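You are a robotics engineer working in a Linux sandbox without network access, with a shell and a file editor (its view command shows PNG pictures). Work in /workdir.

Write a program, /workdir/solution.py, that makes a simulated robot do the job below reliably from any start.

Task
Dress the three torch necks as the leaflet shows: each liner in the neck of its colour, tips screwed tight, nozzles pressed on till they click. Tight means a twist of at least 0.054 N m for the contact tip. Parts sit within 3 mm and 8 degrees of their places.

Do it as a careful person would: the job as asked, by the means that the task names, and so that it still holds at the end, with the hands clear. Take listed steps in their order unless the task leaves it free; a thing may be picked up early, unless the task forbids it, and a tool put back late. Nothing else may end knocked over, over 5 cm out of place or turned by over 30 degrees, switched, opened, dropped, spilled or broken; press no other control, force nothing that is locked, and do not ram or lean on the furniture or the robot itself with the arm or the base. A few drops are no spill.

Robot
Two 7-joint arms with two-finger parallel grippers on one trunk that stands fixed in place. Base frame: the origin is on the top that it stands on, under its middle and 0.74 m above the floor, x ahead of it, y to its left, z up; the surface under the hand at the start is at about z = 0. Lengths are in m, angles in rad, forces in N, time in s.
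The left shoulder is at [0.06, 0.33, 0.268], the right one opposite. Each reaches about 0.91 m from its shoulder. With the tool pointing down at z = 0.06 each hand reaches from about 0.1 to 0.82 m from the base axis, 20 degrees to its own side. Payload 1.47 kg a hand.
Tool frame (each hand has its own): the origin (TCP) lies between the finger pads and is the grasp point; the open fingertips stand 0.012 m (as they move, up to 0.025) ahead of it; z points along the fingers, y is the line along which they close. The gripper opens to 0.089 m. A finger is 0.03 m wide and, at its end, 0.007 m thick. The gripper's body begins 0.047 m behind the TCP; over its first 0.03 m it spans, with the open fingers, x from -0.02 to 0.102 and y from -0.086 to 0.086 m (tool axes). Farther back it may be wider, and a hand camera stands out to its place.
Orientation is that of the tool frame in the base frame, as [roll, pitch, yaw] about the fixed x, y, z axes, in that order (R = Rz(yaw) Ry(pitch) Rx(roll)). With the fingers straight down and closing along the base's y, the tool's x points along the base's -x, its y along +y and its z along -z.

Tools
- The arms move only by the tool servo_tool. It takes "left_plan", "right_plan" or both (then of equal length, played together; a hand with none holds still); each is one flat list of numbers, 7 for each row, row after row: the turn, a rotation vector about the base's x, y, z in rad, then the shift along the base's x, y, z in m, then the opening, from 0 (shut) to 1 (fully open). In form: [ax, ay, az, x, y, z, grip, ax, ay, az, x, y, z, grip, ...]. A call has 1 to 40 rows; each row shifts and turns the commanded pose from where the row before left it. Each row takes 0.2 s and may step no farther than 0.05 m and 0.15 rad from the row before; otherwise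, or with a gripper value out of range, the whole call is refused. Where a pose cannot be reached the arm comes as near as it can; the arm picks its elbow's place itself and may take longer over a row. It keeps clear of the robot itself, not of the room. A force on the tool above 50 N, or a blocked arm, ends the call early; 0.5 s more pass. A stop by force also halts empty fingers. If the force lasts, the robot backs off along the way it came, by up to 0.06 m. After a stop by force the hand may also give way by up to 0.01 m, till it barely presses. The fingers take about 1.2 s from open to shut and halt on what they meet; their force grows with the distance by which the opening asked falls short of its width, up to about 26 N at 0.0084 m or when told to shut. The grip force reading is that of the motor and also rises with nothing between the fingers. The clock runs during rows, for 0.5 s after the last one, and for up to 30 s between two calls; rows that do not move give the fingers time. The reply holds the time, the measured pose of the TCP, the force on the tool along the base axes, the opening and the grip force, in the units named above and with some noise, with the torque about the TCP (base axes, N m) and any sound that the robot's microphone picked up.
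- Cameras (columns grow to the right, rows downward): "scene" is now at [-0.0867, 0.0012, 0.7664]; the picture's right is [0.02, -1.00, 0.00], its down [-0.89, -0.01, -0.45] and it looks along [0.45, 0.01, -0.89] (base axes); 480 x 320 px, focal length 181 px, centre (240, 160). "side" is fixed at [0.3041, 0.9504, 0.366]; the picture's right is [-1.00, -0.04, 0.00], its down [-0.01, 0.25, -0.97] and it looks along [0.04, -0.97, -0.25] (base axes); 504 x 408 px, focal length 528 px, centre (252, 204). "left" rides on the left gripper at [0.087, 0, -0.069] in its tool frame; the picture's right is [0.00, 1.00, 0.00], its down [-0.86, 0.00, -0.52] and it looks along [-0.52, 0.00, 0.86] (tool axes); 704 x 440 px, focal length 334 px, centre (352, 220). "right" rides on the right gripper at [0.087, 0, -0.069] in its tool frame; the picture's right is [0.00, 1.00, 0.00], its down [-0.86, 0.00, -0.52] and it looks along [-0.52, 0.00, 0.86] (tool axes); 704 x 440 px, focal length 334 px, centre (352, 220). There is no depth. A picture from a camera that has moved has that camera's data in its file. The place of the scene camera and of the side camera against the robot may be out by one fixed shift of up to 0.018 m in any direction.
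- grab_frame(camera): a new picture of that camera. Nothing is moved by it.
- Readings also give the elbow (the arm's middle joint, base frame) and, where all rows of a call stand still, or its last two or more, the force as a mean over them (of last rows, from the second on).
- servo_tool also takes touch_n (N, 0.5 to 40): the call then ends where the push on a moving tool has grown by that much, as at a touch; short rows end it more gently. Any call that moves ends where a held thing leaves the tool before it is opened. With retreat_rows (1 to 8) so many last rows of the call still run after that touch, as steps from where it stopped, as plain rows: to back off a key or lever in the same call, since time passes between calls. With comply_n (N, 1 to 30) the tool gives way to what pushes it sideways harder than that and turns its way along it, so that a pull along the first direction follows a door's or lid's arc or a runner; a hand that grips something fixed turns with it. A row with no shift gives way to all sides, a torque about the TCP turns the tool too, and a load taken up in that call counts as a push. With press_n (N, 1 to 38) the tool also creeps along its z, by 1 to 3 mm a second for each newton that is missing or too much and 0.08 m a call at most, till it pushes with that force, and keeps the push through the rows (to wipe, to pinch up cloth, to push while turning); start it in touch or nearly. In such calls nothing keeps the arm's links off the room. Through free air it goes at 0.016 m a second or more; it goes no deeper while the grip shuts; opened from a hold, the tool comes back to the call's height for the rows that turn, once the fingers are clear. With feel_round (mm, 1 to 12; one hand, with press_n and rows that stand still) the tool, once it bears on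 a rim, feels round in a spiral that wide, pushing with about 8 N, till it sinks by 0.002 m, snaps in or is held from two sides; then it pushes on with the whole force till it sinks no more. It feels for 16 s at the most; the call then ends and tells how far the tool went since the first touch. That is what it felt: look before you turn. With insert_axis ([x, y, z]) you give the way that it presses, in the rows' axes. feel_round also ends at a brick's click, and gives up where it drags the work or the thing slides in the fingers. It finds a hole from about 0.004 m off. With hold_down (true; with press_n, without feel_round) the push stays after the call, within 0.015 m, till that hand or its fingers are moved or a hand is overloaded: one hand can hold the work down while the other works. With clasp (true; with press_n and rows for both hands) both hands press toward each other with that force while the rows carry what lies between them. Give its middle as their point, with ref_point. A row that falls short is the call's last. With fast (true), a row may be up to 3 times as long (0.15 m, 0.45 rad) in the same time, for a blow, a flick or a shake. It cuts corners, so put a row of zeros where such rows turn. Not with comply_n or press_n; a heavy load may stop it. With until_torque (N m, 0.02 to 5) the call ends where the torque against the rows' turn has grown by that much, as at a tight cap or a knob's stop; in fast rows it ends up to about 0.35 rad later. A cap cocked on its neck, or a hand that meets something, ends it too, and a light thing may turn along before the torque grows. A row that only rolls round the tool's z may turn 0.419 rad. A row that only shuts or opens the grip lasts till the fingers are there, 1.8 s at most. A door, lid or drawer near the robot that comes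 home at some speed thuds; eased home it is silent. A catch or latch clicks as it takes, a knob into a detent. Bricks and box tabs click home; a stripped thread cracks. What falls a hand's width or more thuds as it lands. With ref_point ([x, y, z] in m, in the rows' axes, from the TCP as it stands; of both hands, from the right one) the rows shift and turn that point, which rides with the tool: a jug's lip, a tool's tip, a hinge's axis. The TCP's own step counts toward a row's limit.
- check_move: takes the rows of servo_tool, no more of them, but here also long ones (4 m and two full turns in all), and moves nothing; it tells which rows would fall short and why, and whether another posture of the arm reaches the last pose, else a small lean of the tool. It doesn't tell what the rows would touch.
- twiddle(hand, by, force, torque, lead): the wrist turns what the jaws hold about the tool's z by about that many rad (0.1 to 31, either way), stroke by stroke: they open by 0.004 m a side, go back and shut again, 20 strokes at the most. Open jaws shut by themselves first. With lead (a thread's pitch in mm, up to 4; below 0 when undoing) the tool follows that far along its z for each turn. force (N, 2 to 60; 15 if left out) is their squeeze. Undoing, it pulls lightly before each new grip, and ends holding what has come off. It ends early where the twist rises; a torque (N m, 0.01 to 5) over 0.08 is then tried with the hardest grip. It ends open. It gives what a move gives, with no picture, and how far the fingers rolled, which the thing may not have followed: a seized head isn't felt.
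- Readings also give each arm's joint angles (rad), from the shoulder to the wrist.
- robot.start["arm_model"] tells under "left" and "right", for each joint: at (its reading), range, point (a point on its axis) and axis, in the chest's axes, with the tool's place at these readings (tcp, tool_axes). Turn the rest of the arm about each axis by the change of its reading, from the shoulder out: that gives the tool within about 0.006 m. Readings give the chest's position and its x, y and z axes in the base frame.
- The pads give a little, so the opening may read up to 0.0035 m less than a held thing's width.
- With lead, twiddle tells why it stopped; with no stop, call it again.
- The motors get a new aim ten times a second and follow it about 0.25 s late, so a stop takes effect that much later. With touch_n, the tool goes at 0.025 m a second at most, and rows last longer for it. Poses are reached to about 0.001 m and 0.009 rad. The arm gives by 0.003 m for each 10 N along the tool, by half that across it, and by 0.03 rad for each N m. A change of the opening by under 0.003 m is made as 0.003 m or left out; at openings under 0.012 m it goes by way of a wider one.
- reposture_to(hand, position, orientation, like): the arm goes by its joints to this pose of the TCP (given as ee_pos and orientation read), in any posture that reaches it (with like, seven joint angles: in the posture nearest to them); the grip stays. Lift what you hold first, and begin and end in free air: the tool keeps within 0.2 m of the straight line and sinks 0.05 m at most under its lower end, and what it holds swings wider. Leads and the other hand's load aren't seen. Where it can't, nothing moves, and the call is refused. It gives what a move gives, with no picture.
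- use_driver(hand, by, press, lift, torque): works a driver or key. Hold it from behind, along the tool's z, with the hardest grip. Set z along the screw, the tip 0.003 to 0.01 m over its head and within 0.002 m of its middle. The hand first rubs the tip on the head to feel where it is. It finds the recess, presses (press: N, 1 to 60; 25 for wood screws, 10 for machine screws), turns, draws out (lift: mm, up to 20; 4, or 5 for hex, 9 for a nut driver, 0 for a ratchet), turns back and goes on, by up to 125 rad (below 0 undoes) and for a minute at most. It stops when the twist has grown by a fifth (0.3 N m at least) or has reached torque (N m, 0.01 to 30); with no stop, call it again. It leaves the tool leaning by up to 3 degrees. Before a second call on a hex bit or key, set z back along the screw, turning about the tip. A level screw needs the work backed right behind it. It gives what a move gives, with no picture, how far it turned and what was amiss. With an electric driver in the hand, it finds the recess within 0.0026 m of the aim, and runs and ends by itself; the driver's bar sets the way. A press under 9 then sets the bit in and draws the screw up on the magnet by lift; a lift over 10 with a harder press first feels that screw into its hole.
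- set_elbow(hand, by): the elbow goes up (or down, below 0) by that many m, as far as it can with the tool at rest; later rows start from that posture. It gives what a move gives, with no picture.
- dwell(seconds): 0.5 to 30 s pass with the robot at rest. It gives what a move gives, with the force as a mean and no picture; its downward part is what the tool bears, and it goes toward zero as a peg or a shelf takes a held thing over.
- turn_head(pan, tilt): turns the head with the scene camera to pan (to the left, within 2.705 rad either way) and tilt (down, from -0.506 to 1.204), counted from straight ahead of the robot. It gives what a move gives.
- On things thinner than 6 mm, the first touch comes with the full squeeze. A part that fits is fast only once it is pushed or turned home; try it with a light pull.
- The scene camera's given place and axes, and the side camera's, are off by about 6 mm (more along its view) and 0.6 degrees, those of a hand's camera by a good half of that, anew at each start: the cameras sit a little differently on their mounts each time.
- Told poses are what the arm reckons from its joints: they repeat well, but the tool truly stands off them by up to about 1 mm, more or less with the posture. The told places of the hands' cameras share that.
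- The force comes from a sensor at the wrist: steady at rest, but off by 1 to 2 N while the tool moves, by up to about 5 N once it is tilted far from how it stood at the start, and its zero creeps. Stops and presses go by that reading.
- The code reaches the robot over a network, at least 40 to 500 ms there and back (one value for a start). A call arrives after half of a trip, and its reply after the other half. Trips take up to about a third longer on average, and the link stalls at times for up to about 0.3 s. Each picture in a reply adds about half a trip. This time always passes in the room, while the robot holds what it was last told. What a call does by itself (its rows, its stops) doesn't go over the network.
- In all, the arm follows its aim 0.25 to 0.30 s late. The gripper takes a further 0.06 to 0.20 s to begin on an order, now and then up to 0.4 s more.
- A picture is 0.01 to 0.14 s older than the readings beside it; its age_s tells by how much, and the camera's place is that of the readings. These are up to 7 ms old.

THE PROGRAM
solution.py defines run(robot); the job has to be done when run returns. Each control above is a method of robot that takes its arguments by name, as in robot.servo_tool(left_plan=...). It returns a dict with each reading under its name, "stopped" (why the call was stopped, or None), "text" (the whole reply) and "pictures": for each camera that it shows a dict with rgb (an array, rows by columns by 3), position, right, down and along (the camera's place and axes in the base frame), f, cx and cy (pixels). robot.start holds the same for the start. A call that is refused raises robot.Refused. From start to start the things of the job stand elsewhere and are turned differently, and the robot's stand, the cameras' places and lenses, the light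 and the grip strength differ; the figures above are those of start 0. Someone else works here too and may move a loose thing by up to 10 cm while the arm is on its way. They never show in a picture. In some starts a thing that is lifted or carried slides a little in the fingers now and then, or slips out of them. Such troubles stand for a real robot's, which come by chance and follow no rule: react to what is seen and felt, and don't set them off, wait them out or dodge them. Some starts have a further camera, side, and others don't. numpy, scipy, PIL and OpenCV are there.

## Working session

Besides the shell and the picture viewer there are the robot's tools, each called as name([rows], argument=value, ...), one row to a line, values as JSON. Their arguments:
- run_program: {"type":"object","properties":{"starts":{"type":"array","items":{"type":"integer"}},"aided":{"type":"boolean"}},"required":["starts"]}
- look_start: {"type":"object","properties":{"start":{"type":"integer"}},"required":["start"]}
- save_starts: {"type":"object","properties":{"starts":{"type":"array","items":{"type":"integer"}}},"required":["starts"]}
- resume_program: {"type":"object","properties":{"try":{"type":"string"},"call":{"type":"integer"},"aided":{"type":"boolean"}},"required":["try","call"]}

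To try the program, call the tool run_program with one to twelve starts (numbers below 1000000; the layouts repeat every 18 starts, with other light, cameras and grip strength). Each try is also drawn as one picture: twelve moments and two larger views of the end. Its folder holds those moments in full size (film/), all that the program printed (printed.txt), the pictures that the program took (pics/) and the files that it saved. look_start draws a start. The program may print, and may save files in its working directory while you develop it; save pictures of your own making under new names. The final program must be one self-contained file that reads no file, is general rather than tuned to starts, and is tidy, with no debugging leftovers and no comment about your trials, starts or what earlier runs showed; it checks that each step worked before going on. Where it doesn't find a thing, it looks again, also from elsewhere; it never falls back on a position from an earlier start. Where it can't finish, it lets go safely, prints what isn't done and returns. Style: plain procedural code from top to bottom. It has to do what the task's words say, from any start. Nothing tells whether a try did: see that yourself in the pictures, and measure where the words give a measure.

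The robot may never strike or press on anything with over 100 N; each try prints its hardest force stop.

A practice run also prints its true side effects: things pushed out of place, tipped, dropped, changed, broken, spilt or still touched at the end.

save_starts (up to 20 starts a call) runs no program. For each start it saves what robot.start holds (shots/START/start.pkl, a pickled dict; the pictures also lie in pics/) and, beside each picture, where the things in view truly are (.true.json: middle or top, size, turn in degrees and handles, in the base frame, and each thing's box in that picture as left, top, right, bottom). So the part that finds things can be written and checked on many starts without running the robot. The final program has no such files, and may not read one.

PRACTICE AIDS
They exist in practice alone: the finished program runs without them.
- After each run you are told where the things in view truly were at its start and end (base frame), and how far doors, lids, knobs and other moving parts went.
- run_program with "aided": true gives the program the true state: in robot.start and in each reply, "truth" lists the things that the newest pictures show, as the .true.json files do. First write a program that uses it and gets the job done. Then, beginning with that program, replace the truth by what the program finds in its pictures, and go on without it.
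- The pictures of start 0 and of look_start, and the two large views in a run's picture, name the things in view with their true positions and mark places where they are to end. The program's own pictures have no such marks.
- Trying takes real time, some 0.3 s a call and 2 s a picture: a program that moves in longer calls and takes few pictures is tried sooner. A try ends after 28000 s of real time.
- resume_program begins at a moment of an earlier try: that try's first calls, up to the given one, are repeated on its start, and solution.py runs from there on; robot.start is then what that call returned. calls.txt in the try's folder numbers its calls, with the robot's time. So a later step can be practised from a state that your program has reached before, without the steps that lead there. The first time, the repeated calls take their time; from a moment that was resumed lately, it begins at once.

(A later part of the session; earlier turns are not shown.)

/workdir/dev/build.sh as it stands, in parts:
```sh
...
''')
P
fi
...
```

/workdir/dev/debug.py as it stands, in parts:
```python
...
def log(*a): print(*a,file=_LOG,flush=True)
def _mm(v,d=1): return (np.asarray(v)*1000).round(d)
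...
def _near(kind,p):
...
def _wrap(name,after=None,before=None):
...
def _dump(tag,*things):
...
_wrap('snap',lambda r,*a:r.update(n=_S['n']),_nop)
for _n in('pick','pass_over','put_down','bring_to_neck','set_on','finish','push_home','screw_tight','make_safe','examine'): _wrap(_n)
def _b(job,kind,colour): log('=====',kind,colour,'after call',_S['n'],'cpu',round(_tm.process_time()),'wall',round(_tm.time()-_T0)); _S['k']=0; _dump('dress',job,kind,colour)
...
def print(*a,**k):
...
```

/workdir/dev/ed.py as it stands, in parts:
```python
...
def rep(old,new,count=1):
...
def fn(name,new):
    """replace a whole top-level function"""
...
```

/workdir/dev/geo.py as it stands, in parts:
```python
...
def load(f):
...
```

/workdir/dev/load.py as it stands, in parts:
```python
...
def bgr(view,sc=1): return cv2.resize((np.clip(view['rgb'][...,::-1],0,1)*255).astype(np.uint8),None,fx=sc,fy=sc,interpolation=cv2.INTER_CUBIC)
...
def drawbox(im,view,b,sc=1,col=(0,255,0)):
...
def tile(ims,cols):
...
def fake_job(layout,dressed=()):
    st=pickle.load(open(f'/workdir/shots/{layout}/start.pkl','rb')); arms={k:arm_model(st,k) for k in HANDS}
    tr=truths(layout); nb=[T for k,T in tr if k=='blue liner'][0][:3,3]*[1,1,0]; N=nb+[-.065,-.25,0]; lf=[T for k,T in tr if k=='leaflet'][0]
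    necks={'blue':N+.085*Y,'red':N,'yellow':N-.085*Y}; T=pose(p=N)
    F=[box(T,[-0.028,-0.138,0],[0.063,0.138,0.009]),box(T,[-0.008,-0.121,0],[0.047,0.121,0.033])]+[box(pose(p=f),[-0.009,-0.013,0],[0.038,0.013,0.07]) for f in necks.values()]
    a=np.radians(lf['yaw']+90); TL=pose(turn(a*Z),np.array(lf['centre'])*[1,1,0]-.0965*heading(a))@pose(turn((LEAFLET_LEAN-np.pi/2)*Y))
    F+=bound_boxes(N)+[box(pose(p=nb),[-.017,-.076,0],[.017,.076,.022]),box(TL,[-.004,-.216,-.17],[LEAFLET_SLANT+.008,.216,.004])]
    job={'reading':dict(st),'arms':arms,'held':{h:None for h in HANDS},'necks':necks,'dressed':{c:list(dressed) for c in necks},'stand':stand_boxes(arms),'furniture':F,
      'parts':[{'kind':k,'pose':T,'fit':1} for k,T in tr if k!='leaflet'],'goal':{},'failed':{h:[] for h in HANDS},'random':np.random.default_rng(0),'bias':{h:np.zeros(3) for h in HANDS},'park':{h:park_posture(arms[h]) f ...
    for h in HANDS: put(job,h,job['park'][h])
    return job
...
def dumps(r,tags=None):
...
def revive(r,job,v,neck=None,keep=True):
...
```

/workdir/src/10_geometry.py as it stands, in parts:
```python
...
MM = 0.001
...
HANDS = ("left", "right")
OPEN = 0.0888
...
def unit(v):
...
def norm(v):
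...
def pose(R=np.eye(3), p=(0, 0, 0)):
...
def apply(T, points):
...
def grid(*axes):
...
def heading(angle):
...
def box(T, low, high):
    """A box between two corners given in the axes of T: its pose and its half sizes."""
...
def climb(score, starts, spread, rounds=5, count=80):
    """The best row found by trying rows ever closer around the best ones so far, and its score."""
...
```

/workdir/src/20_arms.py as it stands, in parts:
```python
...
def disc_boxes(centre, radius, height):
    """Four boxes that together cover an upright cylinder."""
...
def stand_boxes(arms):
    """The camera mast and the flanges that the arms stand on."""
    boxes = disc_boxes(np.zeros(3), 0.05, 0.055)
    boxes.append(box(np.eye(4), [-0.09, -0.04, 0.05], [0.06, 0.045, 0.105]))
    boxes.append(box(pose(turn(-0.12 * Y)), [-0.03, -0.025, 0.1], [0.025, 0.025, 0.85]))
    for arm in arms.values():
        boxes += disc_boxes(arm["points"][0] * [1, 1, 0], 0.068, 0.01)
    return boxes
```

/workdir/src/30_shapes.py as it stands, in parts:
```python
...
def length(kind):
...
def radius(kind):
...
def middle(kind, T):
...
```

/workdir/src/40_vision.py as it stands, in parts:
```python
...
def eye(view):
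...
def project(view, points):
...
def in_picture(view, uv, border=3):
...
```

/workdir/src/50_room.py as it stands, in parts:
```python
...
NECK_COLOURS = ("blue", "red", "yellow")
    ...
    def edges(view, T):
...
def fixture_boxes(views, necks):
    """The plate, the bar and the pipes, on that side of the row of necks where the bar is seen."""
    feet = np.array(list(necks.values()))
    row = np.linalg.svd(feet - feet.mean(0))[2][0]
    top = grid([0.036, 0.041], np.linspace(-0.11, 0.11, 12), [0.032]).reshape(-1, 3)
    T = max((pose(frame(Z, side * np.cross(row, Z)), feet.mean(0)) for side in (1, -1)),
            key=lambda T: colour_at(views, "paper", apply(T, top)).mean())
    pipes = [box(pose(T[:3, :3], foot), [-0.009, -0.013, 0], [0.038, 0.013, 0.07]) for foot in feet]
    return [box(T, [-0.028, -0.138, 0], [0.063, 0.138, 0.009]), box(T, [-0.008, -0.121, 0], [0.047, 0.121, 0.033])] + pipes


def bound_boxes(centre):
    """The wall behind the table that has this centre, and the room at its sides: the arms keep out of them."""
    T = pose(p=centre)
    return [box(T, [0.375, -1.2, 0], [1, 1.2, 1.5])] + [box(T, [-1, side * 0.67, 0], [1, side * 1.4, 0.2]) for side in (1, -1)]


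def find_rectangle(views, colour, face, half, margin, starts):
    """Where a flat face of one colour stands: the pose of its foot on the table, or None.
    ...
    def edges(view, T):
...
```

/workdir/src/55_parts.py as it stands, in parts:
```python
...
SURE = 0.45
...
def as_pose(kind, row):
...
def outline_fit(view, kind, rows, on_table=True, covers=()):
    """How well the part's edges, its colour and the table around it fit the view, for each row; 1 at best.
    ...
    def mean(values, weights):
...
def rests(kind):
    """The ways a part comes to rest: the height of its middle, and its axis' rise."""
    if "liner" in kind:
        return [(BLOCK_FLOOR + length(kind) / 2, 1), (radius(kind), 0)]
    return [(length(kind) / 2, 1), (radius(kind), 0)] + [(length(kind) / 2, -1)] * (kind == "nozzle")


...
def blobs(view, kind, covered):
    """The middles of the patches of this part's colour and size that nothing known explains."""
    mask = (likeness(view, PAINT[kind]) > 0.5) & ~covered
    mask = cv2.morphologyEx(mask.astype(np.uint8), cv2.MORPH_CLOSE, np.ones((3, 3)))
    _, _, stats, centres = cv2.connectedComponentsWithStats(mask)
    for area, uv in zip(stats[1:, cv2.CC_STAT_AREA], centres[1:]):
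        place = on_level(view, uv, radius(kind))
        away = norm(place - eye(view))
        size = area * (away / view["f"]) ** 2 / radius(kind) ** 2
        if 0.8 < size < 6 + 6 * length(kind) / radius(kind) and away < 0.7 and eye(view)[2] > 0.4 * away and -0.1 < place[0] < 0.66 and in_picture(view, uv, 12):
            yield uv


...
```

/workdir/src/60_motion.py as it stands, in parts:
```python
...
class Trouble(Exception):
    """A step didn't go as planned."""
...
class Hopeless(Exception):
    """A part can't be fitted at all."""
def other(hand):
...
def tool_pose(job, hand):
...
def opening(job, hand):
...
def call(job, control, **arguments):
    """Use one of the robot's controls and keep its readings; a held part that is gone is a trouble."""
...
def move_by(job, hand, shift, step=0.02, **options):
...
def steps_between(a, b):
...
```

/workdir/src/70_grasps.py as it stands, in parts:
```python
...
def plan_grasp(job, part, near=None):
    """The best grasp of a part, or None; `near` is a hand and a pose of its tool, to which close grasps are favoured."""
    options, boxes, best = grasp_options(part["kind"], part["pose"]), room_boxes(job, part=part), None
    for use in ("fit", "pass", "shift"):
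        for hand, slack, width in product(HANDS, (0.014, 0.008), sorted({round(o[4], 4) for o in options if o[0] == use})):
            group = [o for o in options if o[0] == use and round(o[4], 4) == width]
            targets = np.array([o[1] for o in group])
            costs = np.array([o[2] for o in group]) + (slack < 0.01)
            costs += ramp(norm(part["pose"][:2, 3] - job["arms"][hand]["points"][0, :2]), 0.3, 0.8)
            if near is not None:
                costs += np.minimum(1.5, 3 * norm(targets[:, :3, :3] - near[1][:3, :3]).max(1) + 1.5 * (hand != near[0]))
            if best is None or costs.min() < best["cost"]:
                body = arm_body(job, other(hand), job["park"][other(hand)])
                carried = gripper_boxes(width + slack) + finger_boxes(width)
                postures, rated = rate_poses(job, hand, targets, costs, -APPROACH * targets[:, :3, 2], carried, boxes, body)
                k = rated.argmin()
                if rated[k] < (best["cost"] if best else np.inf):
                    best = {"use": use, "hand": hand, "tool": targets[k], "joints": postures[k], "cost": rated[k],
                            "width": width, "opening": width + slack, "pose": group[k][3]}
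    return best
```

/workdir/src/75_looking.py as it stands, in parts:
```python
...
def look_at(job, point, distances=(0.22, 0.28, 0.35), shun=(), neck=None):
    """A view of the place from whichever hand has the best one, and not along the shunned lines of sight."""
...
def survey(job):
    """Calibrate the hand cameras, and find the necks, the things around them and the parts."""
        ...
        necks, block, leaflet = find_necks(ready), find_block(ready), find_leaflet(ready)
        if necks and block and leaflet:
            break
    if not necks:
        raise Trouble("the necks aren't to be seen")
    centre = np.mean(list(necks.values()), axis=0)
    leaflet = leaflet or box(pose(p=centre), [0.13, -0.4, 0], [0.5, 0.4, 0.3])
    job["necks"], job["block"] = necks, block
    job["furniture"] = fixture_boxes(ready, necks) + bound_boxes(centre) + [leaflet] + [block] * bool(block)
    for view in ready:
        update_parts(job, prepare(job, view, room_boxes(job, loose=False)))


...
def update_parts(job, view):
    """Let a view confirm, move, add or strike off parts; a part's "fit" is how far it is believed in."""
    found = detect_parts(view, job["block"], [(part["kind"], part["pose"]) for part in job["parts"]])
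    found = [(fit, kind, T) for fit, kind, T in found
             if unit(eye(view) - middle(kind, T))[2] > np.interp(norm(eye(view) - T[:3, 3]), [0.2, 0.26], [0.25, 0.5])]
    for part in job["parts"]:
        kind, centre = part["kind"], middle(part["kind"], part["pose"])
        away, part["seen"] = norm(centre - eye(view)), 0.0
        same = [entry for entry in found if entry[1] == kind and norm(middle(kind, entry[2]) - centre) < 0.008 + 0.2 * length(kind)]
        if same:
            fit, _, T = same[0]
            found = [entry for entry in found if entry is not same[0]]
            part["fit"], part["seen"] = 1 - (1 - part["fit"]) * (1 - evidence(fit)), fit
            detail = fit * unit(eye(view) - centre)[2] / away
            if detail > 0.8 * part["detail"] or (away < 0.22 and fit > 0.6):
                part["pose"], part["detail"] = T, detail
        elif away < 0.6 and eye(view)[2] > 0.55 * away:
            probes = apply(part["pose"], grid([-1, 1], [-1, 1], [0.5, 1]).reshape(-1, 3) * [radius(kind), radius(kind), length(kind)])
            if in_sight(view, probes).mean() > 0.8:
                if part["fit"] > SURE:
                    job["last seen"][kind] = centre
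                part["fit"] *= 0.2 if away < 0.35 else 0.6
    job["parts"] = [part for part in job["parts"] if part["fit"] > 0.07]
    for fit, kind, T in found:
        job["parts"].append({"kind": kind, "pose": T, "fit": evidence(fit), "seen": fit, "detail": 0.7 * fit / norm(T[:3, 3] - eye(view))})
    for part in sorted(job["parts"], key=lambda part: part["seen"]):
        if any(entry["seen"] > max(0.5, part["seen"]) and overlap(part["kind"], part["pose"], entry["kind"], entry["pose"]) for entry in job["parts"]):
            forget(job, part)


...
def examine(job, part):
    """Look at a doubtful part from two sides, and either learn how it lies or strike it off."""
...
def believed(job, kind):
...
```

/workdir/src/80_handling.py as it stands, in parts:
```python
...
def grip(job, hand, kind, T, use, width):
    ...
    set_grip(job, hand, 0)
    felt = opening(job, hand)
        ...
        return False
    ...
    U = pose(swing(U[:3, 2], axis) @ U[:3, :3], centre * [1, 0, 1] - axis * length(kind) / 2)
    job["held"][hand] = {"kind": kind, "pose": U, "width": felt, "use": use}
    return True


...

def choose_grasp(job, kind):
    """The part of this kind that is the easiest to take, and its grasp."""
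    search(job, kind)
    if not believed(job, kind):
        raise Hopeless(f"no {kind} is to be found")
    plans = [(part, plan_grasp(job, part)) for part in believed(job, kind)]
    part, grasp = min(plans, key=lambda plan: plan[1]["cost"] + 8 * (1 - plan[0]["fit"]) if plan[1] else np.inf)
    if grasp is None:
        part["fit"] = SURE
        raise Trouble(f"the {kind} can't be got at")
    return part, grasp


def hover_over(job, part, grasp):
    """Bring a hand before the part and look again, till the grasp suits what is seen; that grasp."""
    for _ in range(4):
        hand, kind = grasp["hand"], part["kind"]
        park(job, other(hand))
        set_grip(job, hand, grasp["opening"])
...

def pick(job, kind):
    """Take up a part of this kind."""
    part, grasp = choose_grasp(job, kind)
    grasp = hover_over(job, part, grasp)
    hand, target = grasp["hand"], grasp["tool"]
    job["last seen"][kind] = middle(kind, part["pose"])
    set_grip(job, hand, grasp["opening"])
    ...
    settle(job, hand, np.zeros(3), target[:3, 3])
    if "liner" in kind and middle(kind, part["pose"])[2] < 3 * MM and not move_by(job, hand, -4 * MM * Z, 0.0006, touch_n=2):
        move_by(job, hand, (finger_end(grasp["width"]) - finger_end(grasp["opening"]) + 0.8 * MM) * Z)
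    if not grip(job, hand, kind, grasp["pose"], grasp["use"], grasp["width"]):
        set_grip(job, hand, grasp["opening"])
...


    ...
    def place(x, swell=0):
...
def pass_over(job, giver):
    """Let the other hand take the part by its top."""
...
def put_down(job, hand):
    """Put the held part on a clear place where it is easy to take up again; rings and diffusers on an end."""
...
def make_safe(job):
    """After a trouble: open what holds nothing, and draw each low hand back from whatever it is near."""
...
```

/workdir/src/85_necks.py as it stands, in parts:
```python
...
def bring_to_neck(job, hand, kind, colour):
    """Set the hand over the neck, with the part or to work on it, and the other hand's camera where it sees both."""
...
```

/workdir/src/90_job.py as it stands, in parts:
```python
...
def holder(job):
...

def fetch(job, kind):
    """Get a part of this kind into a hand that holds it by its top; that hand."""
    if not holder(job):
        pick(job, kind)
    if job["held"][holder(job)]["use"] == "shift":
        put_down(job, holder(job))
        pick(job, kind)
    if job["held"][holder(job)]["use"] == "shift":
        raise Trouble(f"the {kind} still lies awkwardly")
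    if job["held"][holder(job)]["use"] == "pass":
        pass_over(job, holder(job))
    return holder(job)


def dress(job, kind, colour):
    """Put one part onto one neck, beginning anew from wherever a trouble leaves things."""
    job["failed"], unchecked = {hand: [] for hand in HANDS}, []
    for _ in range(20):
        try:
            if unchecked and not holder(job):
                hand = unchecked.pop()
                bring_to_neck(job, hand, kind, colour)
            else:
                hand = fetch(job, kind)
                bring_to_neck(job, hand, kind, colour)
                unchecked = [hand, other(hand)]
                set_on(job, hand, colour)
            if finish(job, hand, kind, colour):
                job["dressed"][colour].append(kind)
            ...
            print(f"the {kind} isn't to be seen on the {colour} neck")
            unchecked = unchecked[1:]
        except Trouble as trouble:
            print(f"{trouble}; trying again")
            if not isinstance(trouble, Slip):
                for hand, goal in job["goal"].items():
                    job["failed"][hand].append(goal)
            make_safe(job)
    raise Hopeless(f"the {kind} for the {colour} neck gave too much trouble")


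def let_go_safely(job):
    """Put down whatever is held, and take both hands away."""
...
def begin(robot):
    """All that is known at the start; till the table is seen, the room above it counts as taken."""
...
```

View /workdir/v/a.png

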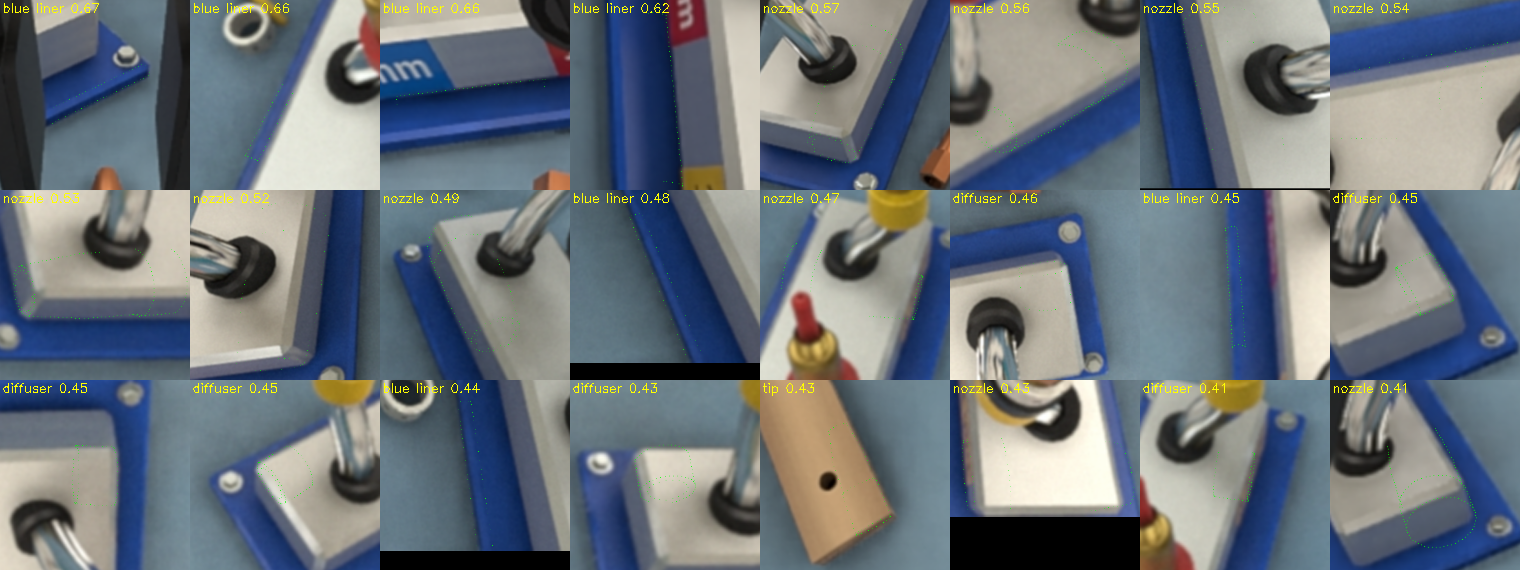

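```bash
cd /workdir; export OMP_NUM_THREADS=1; grep -n "last seen" src/*.py | cut -c1-150; cat > dev/t.py <<'E'
exec(open('/workdir/dev/load.py').read())
ims=[]; r='016_start8'
for tag,n,(job,v),tr in dumps(r,['update']):
    for P in np.array([[-.02,-.33,.03],[-.02,.33,.03]]):
        if in_picture(v|{'centre':v['centre']},project(v,P),40) and norm(eye(v)-P)<.6 and eye(v)[0]<.1 and len(ims)<6:
            w=revive(r,job,v); im=bgr(w,3)
            drawbox(im,w,box(pose(p=[.06,np.sign(P[1])*.33,0]),[-.105,-.04,0],[-.05,.04,.06]),3)
            u=((project(w,P)+.5)*3).astype(int); H=200; im=cv2.copyMakeBorder(im,H,H,H,H,0); ims.append(im[u[1]:u[1]+2*H,u[0]:u[0]+2*H])
cv2.imwrite('v/a.png',tile(ims,3)); print(len(ims))
E
python3 dev/t.py
```

```text
src/60_motion.py:138:            job["last seen"][held["kind"]] = apply(tool_pose(job, hand), middle(held["kind"], held["pose"]))
src/75_looking.py:147:                    job["last seen"][kind] = centre
src/75_looking.py:185:    start = job["last seen"].get(kind)
src/80_handling.py:67:    job["last seen"][kind] = middle(kind, part["pose"])
src/80_handling.py:220:    job["last seen"][kind] = middle(kind, T)
src/85_necks.py:114:            job["last seen"][kind] = job["necks"][colour]
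src/90_job.py:69:           "parts": [], "last seen": {}, "goal": {}, "failed": {hand: [] for hand in HANDS}, "held": dict.fromkeys(HANDS),
4
```

View /workdir/v/a.png

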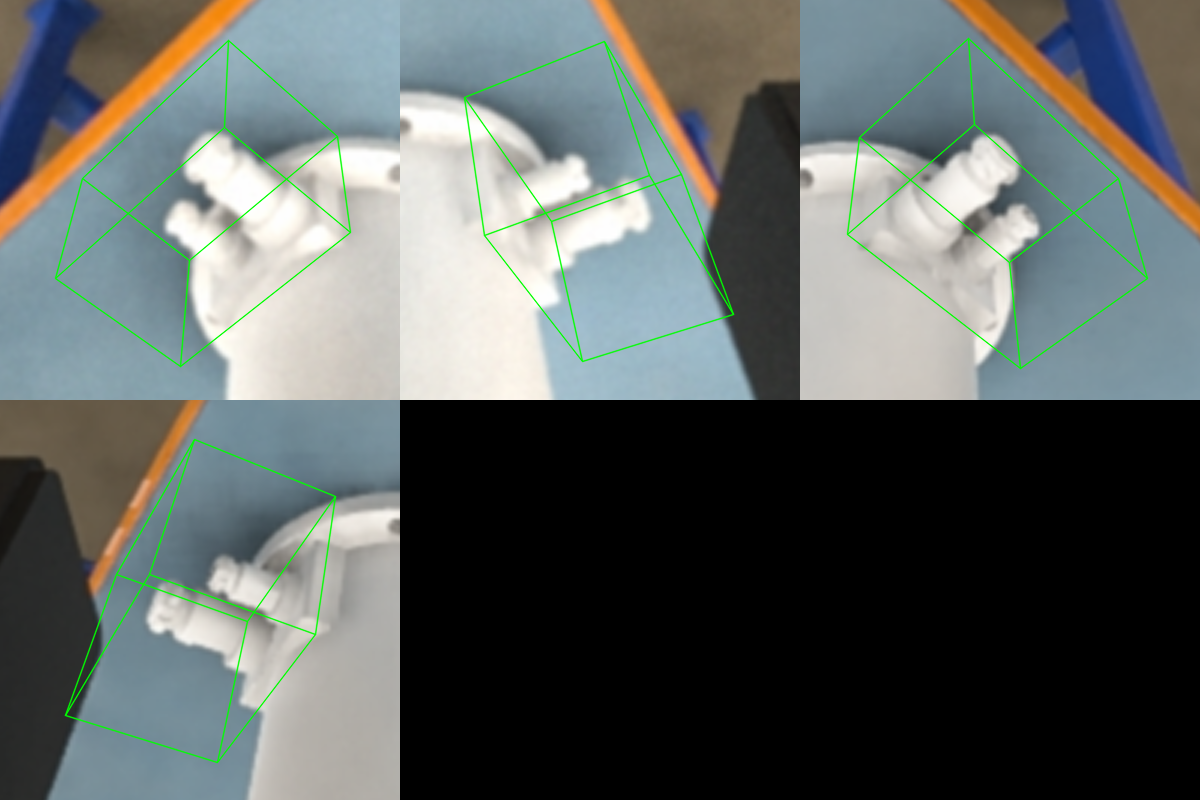

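```bash
cd /workdir; export OMP_NUM_THREADS=1; cat > dev/e.py <<'E'
exec(open('/workdir/dev/ed.py').read())
rep('''        boxes += disc_boxes(arm["points"][0] * [1, 1, 0], 0.068, 0.01)
''','''        foot = arm["points"][0] * [1, 1, 0]
        boxes += disc_boxes(foot, 0.068, 0.01) + [box(pose(p=foot), [-0.105, -0.04, 0], [-0.05, 0.04, 0.06])]
''')
rep('"""The camera mast and the flanges that the arms stand on."""','"""The camera mast, the flanges that the arms stand on, and their plugs."""')
fn('bound_boxes','''
def bound_boxes(centre):
    """Around the table that has this centre: the wall behind it, the room at its sides, and its edges."""
    corners = [([0.375, -1.4, 0], [1, 1.4, 1.5]), ([-2, -1.4, -0.01], [-0.4, 1.4, 0])]
    corners += [([-1, side * y, -0.01], [1, side * 1.4, z]) for side in (1, -1) for y, z in ((0.635, 0), (0.7, 0.2))]
    return [box(pose(p=centre), low, high) for low, high in corners]
''')
rep(''' and -0.1 < place[0] < 0.66 and in_picture''',''' and in_picture''')
fn('sift','''
def sift(views, kind, ledges):
    """The resting pose on the tops of these boxes that fits all the views best: its fit and the pose."""
    def score(rows):
        return np.mean([outline_fit(view, kind, rows) for view in views], axis=0)

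    rows = []
    for (T, half), (height, rise) in product(ledges, rests(kind)["liner" in kind:]):
        places = grid(*(np.arange(-size, size, 2.5 * MM if rise else 4 * MM) for size in half[:2]), [half[2] + height])
        axes = [Z] if rise else heading(np.arange(0, np.pi * (1 + (kind in ("tip", "nozzle"))), 0.2))
        rows += [np.concatenate(pair) for pair in product(apply(T, places.reshape(-1, 3)), axes)]
    rows = np.array(rows)
    fits = np.concatenate([score(batch) for batch in np.array_split(rows, len(rows) // 2000 + 1)])
    row, fit = max((climb(score, [row], np.array([2 * MM, 2 * MM, 0, 0.1, 0.1, 0]) * (1 - row[5] * np.repeat([0, 1], 3)), 4, 40)
                    for row in rows[np.argsort(-fits)[:12]]), key=lambda pair: pair[1])
    return fit, as_pose(kind, row)
''')
rep('''    return [(length(kind) / 2, 1), (radius(kind), 0)] + [(length(kind) / 2, -1)] * (kind == "nozzle")''','''    return [(length(kind) / 2, 1), (radius(kind), 0)]''')
rep('''    """The plate, the bar and the pipes, on that side''','''    """The plate, the bar and the three pipes, on that side''')
rep('''    return [box(T, [-0.028, -0.138, 0], [0.063, 0.138, 0.009]), box(T, [-0.008, -0.121, 0], [0.047, 0.121, 0.033])] + pipes''',
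    '''    return [box(T, [-0.025, -0.137, 0], [0.061, 0.137, 0.006]), box(T, [-0.007, -0.12, 0], [0.046, 0.12, 0.032])] + bolts + pipes''')
rep('''    pipes = [box(pose(T[:3, :3], foot)''','''    bolts = [box(T @ pose(p=[x, y, 0]), [-0.007, -0.007, 0], [0.007, 0.007, 0.011]) for x, y in product((-0.014, 0.05), (-0.126, 0.126))]
    pipes = [box(pose(T[:3, :3], foot)''')
rep('''    job["furniture"] = fixture_boxes(ready, necks) + bound''','''    fixture = fixture_boxes(ready, necks)
    job["ledges"] = [fixture[:2]] + [[block]] * bool(block)
    job["furniture"] = fixture + bound''')
rep('''            job["last seen"][held["kind"]] = apply(tool_pose(job, hand), middle(held["kind"], held["pose"]))''',
    '''            note_loss(job, held["kind"], apply(tool_pose(job, hand), middle(held["kind"], held["pose"])))''')
rep('''                if part["fit"] > SURE:
                    job["last seen"][kind] = centre''','''                if part["fit"] >= SURE:
                    note_loss(job, kind, centre)''')
rep('''    job["last seen"][kind] = middle(kind, part["pose"])
''','')
rep('''    job["last seen"][kind] = middle(kind, T)''','''    note_loss(job, kind, middle(kind, T))''')
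rep('''            job["last seen"][kind] = job["necks"][colour]
''','')
rep('''            unchecked = unchecked[1:]''','''            note_loss(job, kind, job["necks"][colour])
            unchecked = unchecked[1:]''')
rep('''"parts": [], "last seen": {}, ''','''"parts": [], "lost": [], "tours": {}, ''')
fn('search','''
def note_loss(job, kind, place):
    job["lost"].insert(0, (kind, place * [1, 1, 0]))
    job["tours"].pop(kind, None)


def search_tour(job, kind):
    """Places to look at, nearest to where such parts were lost first; each with its number of views and its ledges."""
    centre = job["necks"]["red"]
    lost = np.array([place for name, place in job["lost"] if name == kind][:3] or [centre])
    table = centre + grid(np.arange(-0.32, 0.3, 0.15), np.arange(-0.54, 0.55, 0.155), [0.01]).reshape(-1, 3)
    stops = [(0.2 * bool(k) - 0.1, place, 3, []) for k, place in enumerate(lost)] + [(0, spot, 1, []) for spot in table]
    stops += [(0.1, ledges[-1][0][:3, 3], 3, ledges) for ledges in job["ledges"]]
    return [stop[1:] for stop in sorted(stops, key=lambda stop: stop[0] + norm(lost - stop[1]).min())]


def scan(job, kind, spot, count, ledges):
    """Look at a place from several sides, till a part of this kind shows."""
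    views = []
    while len(views) < count and not believed(job, kind):
        shun = [unit(eye(view) - spot) for view in views] or [unit(job["random"].normal(size=3) + Z)]
        views.append(look_at(job, spot, (0.3, 0.36, 0.24), shun))
        update_parts(job, views[-1])
    if ledges and len(views) == count:
        fit, T = sift(views, kind, ledges)
        if fit > 0.3:
            job["parts"].append({"kind": kind, "pose": T, "fit": 0.4, "seen": fit, "detail": fit / 0.3})


def search(job, kind):
    """Go on with the tour of the table till a part of this kind is found, and examine what may be one."""
    if kind not in job["tours"]:
        job["tours"][kind] = search_tour(job, kind) * 2
    tour, spot, least = job["tours"][kind], np.zeros(3), 0.25
    while tour and not believed(job, kind):
        doubtful = [part for part in job["parts"] if part["kind"] == kind and part["fit"] > least
                    and part.get("due", 0) <= job["scans"]]
        try:
            if doubtful:
                part = max(doubtful, key=lambda part: part["fit"] - 0.5 * norm(part["pose"][:3, 3] - spot))
                part["due"], least = job["scans"] + 4, 0.25
                examine(job, part)
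            else:
                spot, least, job["scans"] = tour[0][0], 0, job["scans"] + 1
                scan(job, kind, *tour.pop(0))
        except Trouble:
            make_safe(job)
''')
rep('"tours": {}, ','"tours": {}, "scans": 0, ')
rep('''    kind, centre = part["kind"], middle(part["kind"], part["pose"])
    views = [look_at(job, centre)]''','''    kind, centre = part["kind"], middle(part["kind"], part["pose"])
    views = [look_at(job, centre)]''')
fn('choose_grasp','''
def choose_grasp(job, kind):
    """The part of this kind that is the easiest to take, or else one that lies in its way; and the grasp."""
    search(job, kind)
    if not believed(job, kind):
        raise Hopeless(f"no {kind} is to be found")
    plans = [(part, plan_grasp(job, part)) for part in believed(job, kind)]
    part, grasp = min(plans, key=lambda plan: plan[1]["cost"] + 8 * (1 - plan[0]["fit"]) if plan[1] else np.inf)
    if grasp:
        return part, grasp
    if plan_grasp(job | {"parts": []}, part):
        for neighbour in sorted(job["parts"], key=lambda entry: norm(entry["pose"][:3, 3] - part["pose"][:3, 3]))[1:4]:
            grasp = neighbour["fit"] > SURE and plan_grasp(job, neighbour)
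            if grasp:
                return neighbour, grasp
    part["fit"] = SURE
    raise Trouble(f"the {kind} can't be got at")
''')
rep('''def pick(job, kind):
    """Take up a part of this kind."""
    part, grasp = choose_grasp(job, kind)
    grasp = hover_over(job, part, grasp)
    hand, target = grasp["hand"], grasp["tool"]
''','''def pick(job, wanted):
    """Take up a part of this kind, or one that has to be put aside first."""
    part, grasp = choose_grasp(job, wanted)
    grasp = hover_over(job, part, grasp)
    kind, hand, target = part["kind"], grasp["hand"], grasp["tool"]
''')
rep('''grasp["pose"], grasp["use"], grasp["width"]):''','''grasp["pose"], grasp["use"] if kind == wanted else "shift", grasp["width"]):''')
rep('''    if "liner" in kind and middle(kind, part["pose"])[2] < 3 * MM and not move_by''','''    if "liner" in kind and abs(part["pose"][2, 2]) < 0.05 and not move_by''')
rep('''"width": felt, "use": use}''','''"width": felt, "use": use, "troubles": 0}''')
fn('fetch','''
def fetch(job, kind):
    """Get a part of this kind into a hand that holds it by its top; that hand."""
    for _ in range(5):
        if not holder(job):
            pick(job, kind)
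        hand = holder(job)
        held = job["held"][hand]
        if held["use"] == "shift" or held["troubles"] > 2:
            put_down(job, hand)
        elif held["use"] == "pass":
            pass_over(job, hand)
        else:
            return hand
    raise Trouble(f"the {kind} still lies awkwardly")


def take_note(job, trouble):
    """Shun the postures in which a trouble came up, and count it against the hold on the part."""
    print(f"{trouble}; trying again")
    if not isinstance(trouble, Slip):
        for hand, goal in job["goal"].items():
            job["failed"][hand].append(goal)
    if holder(job):
        job["held"][holder(job)]["troubles"] += 1
''')
rep('''            print(f"{trouble}; trying again")
            if not isinstance(trouble, Slip):
                for hand, goal in job["goal"].items():
                    job["failed"][hand].append(goal)
''','''            take_note(job, trouble)
''')
rep('''                hand = fetch(job, kind)
                bring_to_neck(job, hand, kind, colour)
                unchecked = [hand, other(hand)]
''','''                hand = fetch(job, kind)
                unchecked = [hand]
                bring_to_neck(job, hand, kind, colour)
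                unchecked = [hand, other(hand)]
''')
rep('''            if unchecked and not holder(job):
''','''            if unchecked and not holder(job):
''')
rep("for hand, slack, width in product(HANDS, (0.014, 0.008),","for hand, slack, width in product(HANDS, (0.014, 0.008, 0.005),")
rep("costs = np.array([o[2] for o in group]) + (slack < 0.01)","costs = np.array([o[2] for o in group]) + (slack < 0.01) + 4 * (slack < 0.006)")
E
python3 dev/e.py; sed -n '/^def dress/,/^def let_go_safely/p' src/90_job.py
```

```text
def dress(job, kind, colour):
    """Put one part onto one neck, beginning anew from wherever a trouble leaves things."""
    job["failed"], unchecked = {hand: [] for hand in HANDS}, []
    for _ in range(20):
        try:
            if unchecked and not holder(job):
                hand = unchecked.pop()
                bring_to_neck(job, hand, kind, colour)
            else:
                hand = fetch(job, kind)
                unchecked = [hand]
                bring_to_neck(job, hand, kind, colour)
                unchecked = [hand, other(hand)]
                set_on(job, hand, colour)
            if finish(job, hand, kind, colour):
                job["dressed"][colour].append(kind)
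                return
            print(f"the {kind} isn't to be seen on the {colour} neck")
            note_loss(job, kind, job["necks"][colour])
            unchecked = unchecked[1:]
        except Trouble as trouble:
            take_note(job, trouble)
            make_safe(job)
    raise Hopeless(f"the {kind} for the {colour} neck gave too much trouble")


def let_go_safely(job):
```

```bash
cd /workdir; export OMP_NUM_THREADS=1; cat > dev/e.py <<'E'
exec(open('/workdir/dev/ed.py').read())
fn('dress','''
def dress(job, kind, colour):
    """Put one part onto one neck, beginning anew from wherever a trouble leaves things.

    Where a part may be on the neck already, the neck is checked as often as `doubts` says before another is fetched.
    """
    job["failed"], doubts, hand = {hand: [] for hand in HANDS}, 0, None
    for _ in range(20):
        try:
            if doubts and not holder(job):
                hand = other(hand)
                bring_to_neck(job, hand, kind, colour)
            else:
                hand, doubts = fetch(job, kind), 1
                bring_to_neck(job, hand, kind, colour)
                doubts = 2
                set_on(job, hand, colour)
            if finish(job, hand, kind, colour):
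                job["dressed"][colour].append(kind)
                return
            print(f"the {kind} isn't to be seen on the {colour} neck")
            doubts -= 1
            if doubts:
                note_loss(job, kind, job["necks"][colour])
        except Trouble as trouble:
            take_note(job, trouble)
            make_safe(job)
    raise Hopeless(f"the {kind} for the {colour} neck gave too much trouble")
''')
rep("for _n in('pick',","_wrap('sift',lambda r,views,kind,L:log('   sift %.2f'%r[0],_mm(middle(kind,r[1])),r[1][:3,2].round(2),_near(kind,middle(kind,r[1]))),lambda views,kind,L:_dump('sift',views,kind,L,_S['job']))\n_wrap('scan',None,lambda job,kind,spot,count,L:log('scan',_mm(spot,0),count,len(L)))\nfor _n in('pick',")
E
python3 dev/e.py; cat > dev/x4.py <<'E'

# ---- chaos: practise recovery from drops
_R=np.random.default_rng(); _C={'on':False,'drops':0}
class _Next(BaseException): pass
def _drop(job,hand,where):
    kind=job['held'][hand]['kind']; c=apply(tool_pose(job,hand),middle(kind,job['held'][hand]['pose']))
    for p in job['parts']:
        if p['kind']==kind and p['fit']>SURE: p['spare']=True; p['due']=1e9
    _C['drops']+=1; _C['n']=_S['n']; _C['k']=0
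    job['robot'].servo_tool(**{hand+'_plan':[0,0,0,0,0,0,float((opening(job,hand)+.004)/OPEN)]})
    job['robot'].servo_tool(**{hand+'_plan':[0,0,0,0,0,0,float((opening(job,hand)+.004)/OPEN)]*5})
    job['robot'].grab_frame(camera='scene')
    log('@@ drop',kind,where,_mm(c,0),'rel',_mm(c-job['necks']['red'],0),_near(kind,c*[1,1,0]))
    call(job,'servo_tool',**{hand+'_plan':[0,0,0,0,0,0,0]})
def believed(job,kind): return [p for p in job['parts'] if p['kind']==kind and p['fit']>SURE and not p.get('spare')]
_pick,_follow=pick,follow_route
def pick(job,kind):
    _pick(job,kind); h=holder(job)
    if job['held'][h]['use']!='shift':
        if _C['drops'] and _C['n']: log('@@ recovered',kind,_S['n']-_C['n'],'calls',_C['k'],'troubles'); _C['n']=0
        if _C['drops']>=_C['max']: put_down(job,h); raise _Next
        if _R.random()<(.6 if 'liner' in kind and not _C['drops'] else .25):
            move_by(job,h,-_R.uniform(0,.04)*Z); _drop(job,h,'lift')
def follow_route(job,hand,route,target=None):
    H=job['held'][hand]
    if H and H['use']!='shift' and _C['drops']<_C['max'] and _R.random()<(.8 if H['use']=='fit' else .4):
        path=np.vstack([steps_between(a,b) for a,b in zip(route,route[1:])]); k=_R.integers(len(path))
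        ends=np.cumsum([len(steps_between(a,b)) for a,b in zip(route,route[1:])])
        _follow(job,hand,route[:1+int((ends<=k).sum())]+[path[k]]); _drop(job,hand,'route')
    _follow(job,hand,route,target)
def set_on(job,hand,colour):
    move_by(job,hand,_R.uniform(.012,.03)*heading(_R.uniform(0,6.3))); _drop(job,hand,'neck')
def finish(job,hand,kind,colour): return False
_btn=bring_to_neck
def bring_to_neck(job,hand,kind,colour):
    if job['held'][hand]: _btn(job,hand,kind,colour)
def print(*a,**k):
    log('!!!',*a); _C['k']=_C.get('k',0)+1
    if _C['k']>8: raise Hopeless('chaos limit')
_scan=scan
def scan(job,*a):
    if _C.get('n') and _S['n']-_C['n']>170: raise Hopeless('chaos search limit')
    _scan(job,*a)
def _run(robot):
    job=begin(robot); survey(job)
    for kind,n in [(c+' liner',2) for c in _R.permutation(NECK_COLOURS)[:2]]+[(k,3) for k in('ring','diffuser','tip','nozzle')]:
        _C.update(drops=0,max=n,n=0,k=0)
        for p in job['parts']: p.pop('spare',0); p.pop('due',0)
        try: dress(job,str(kind),str(_R.choice(NECK_COLOURS)))
        except _Next: pass
        except Hopeless as e:
            log('@@ FAILED',kind,e); _C.update(max=0,k=-20); let_go_safely(job)
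E
dev/build.sh debug "" "" dev/x4.py
```

```text
(no output)
```

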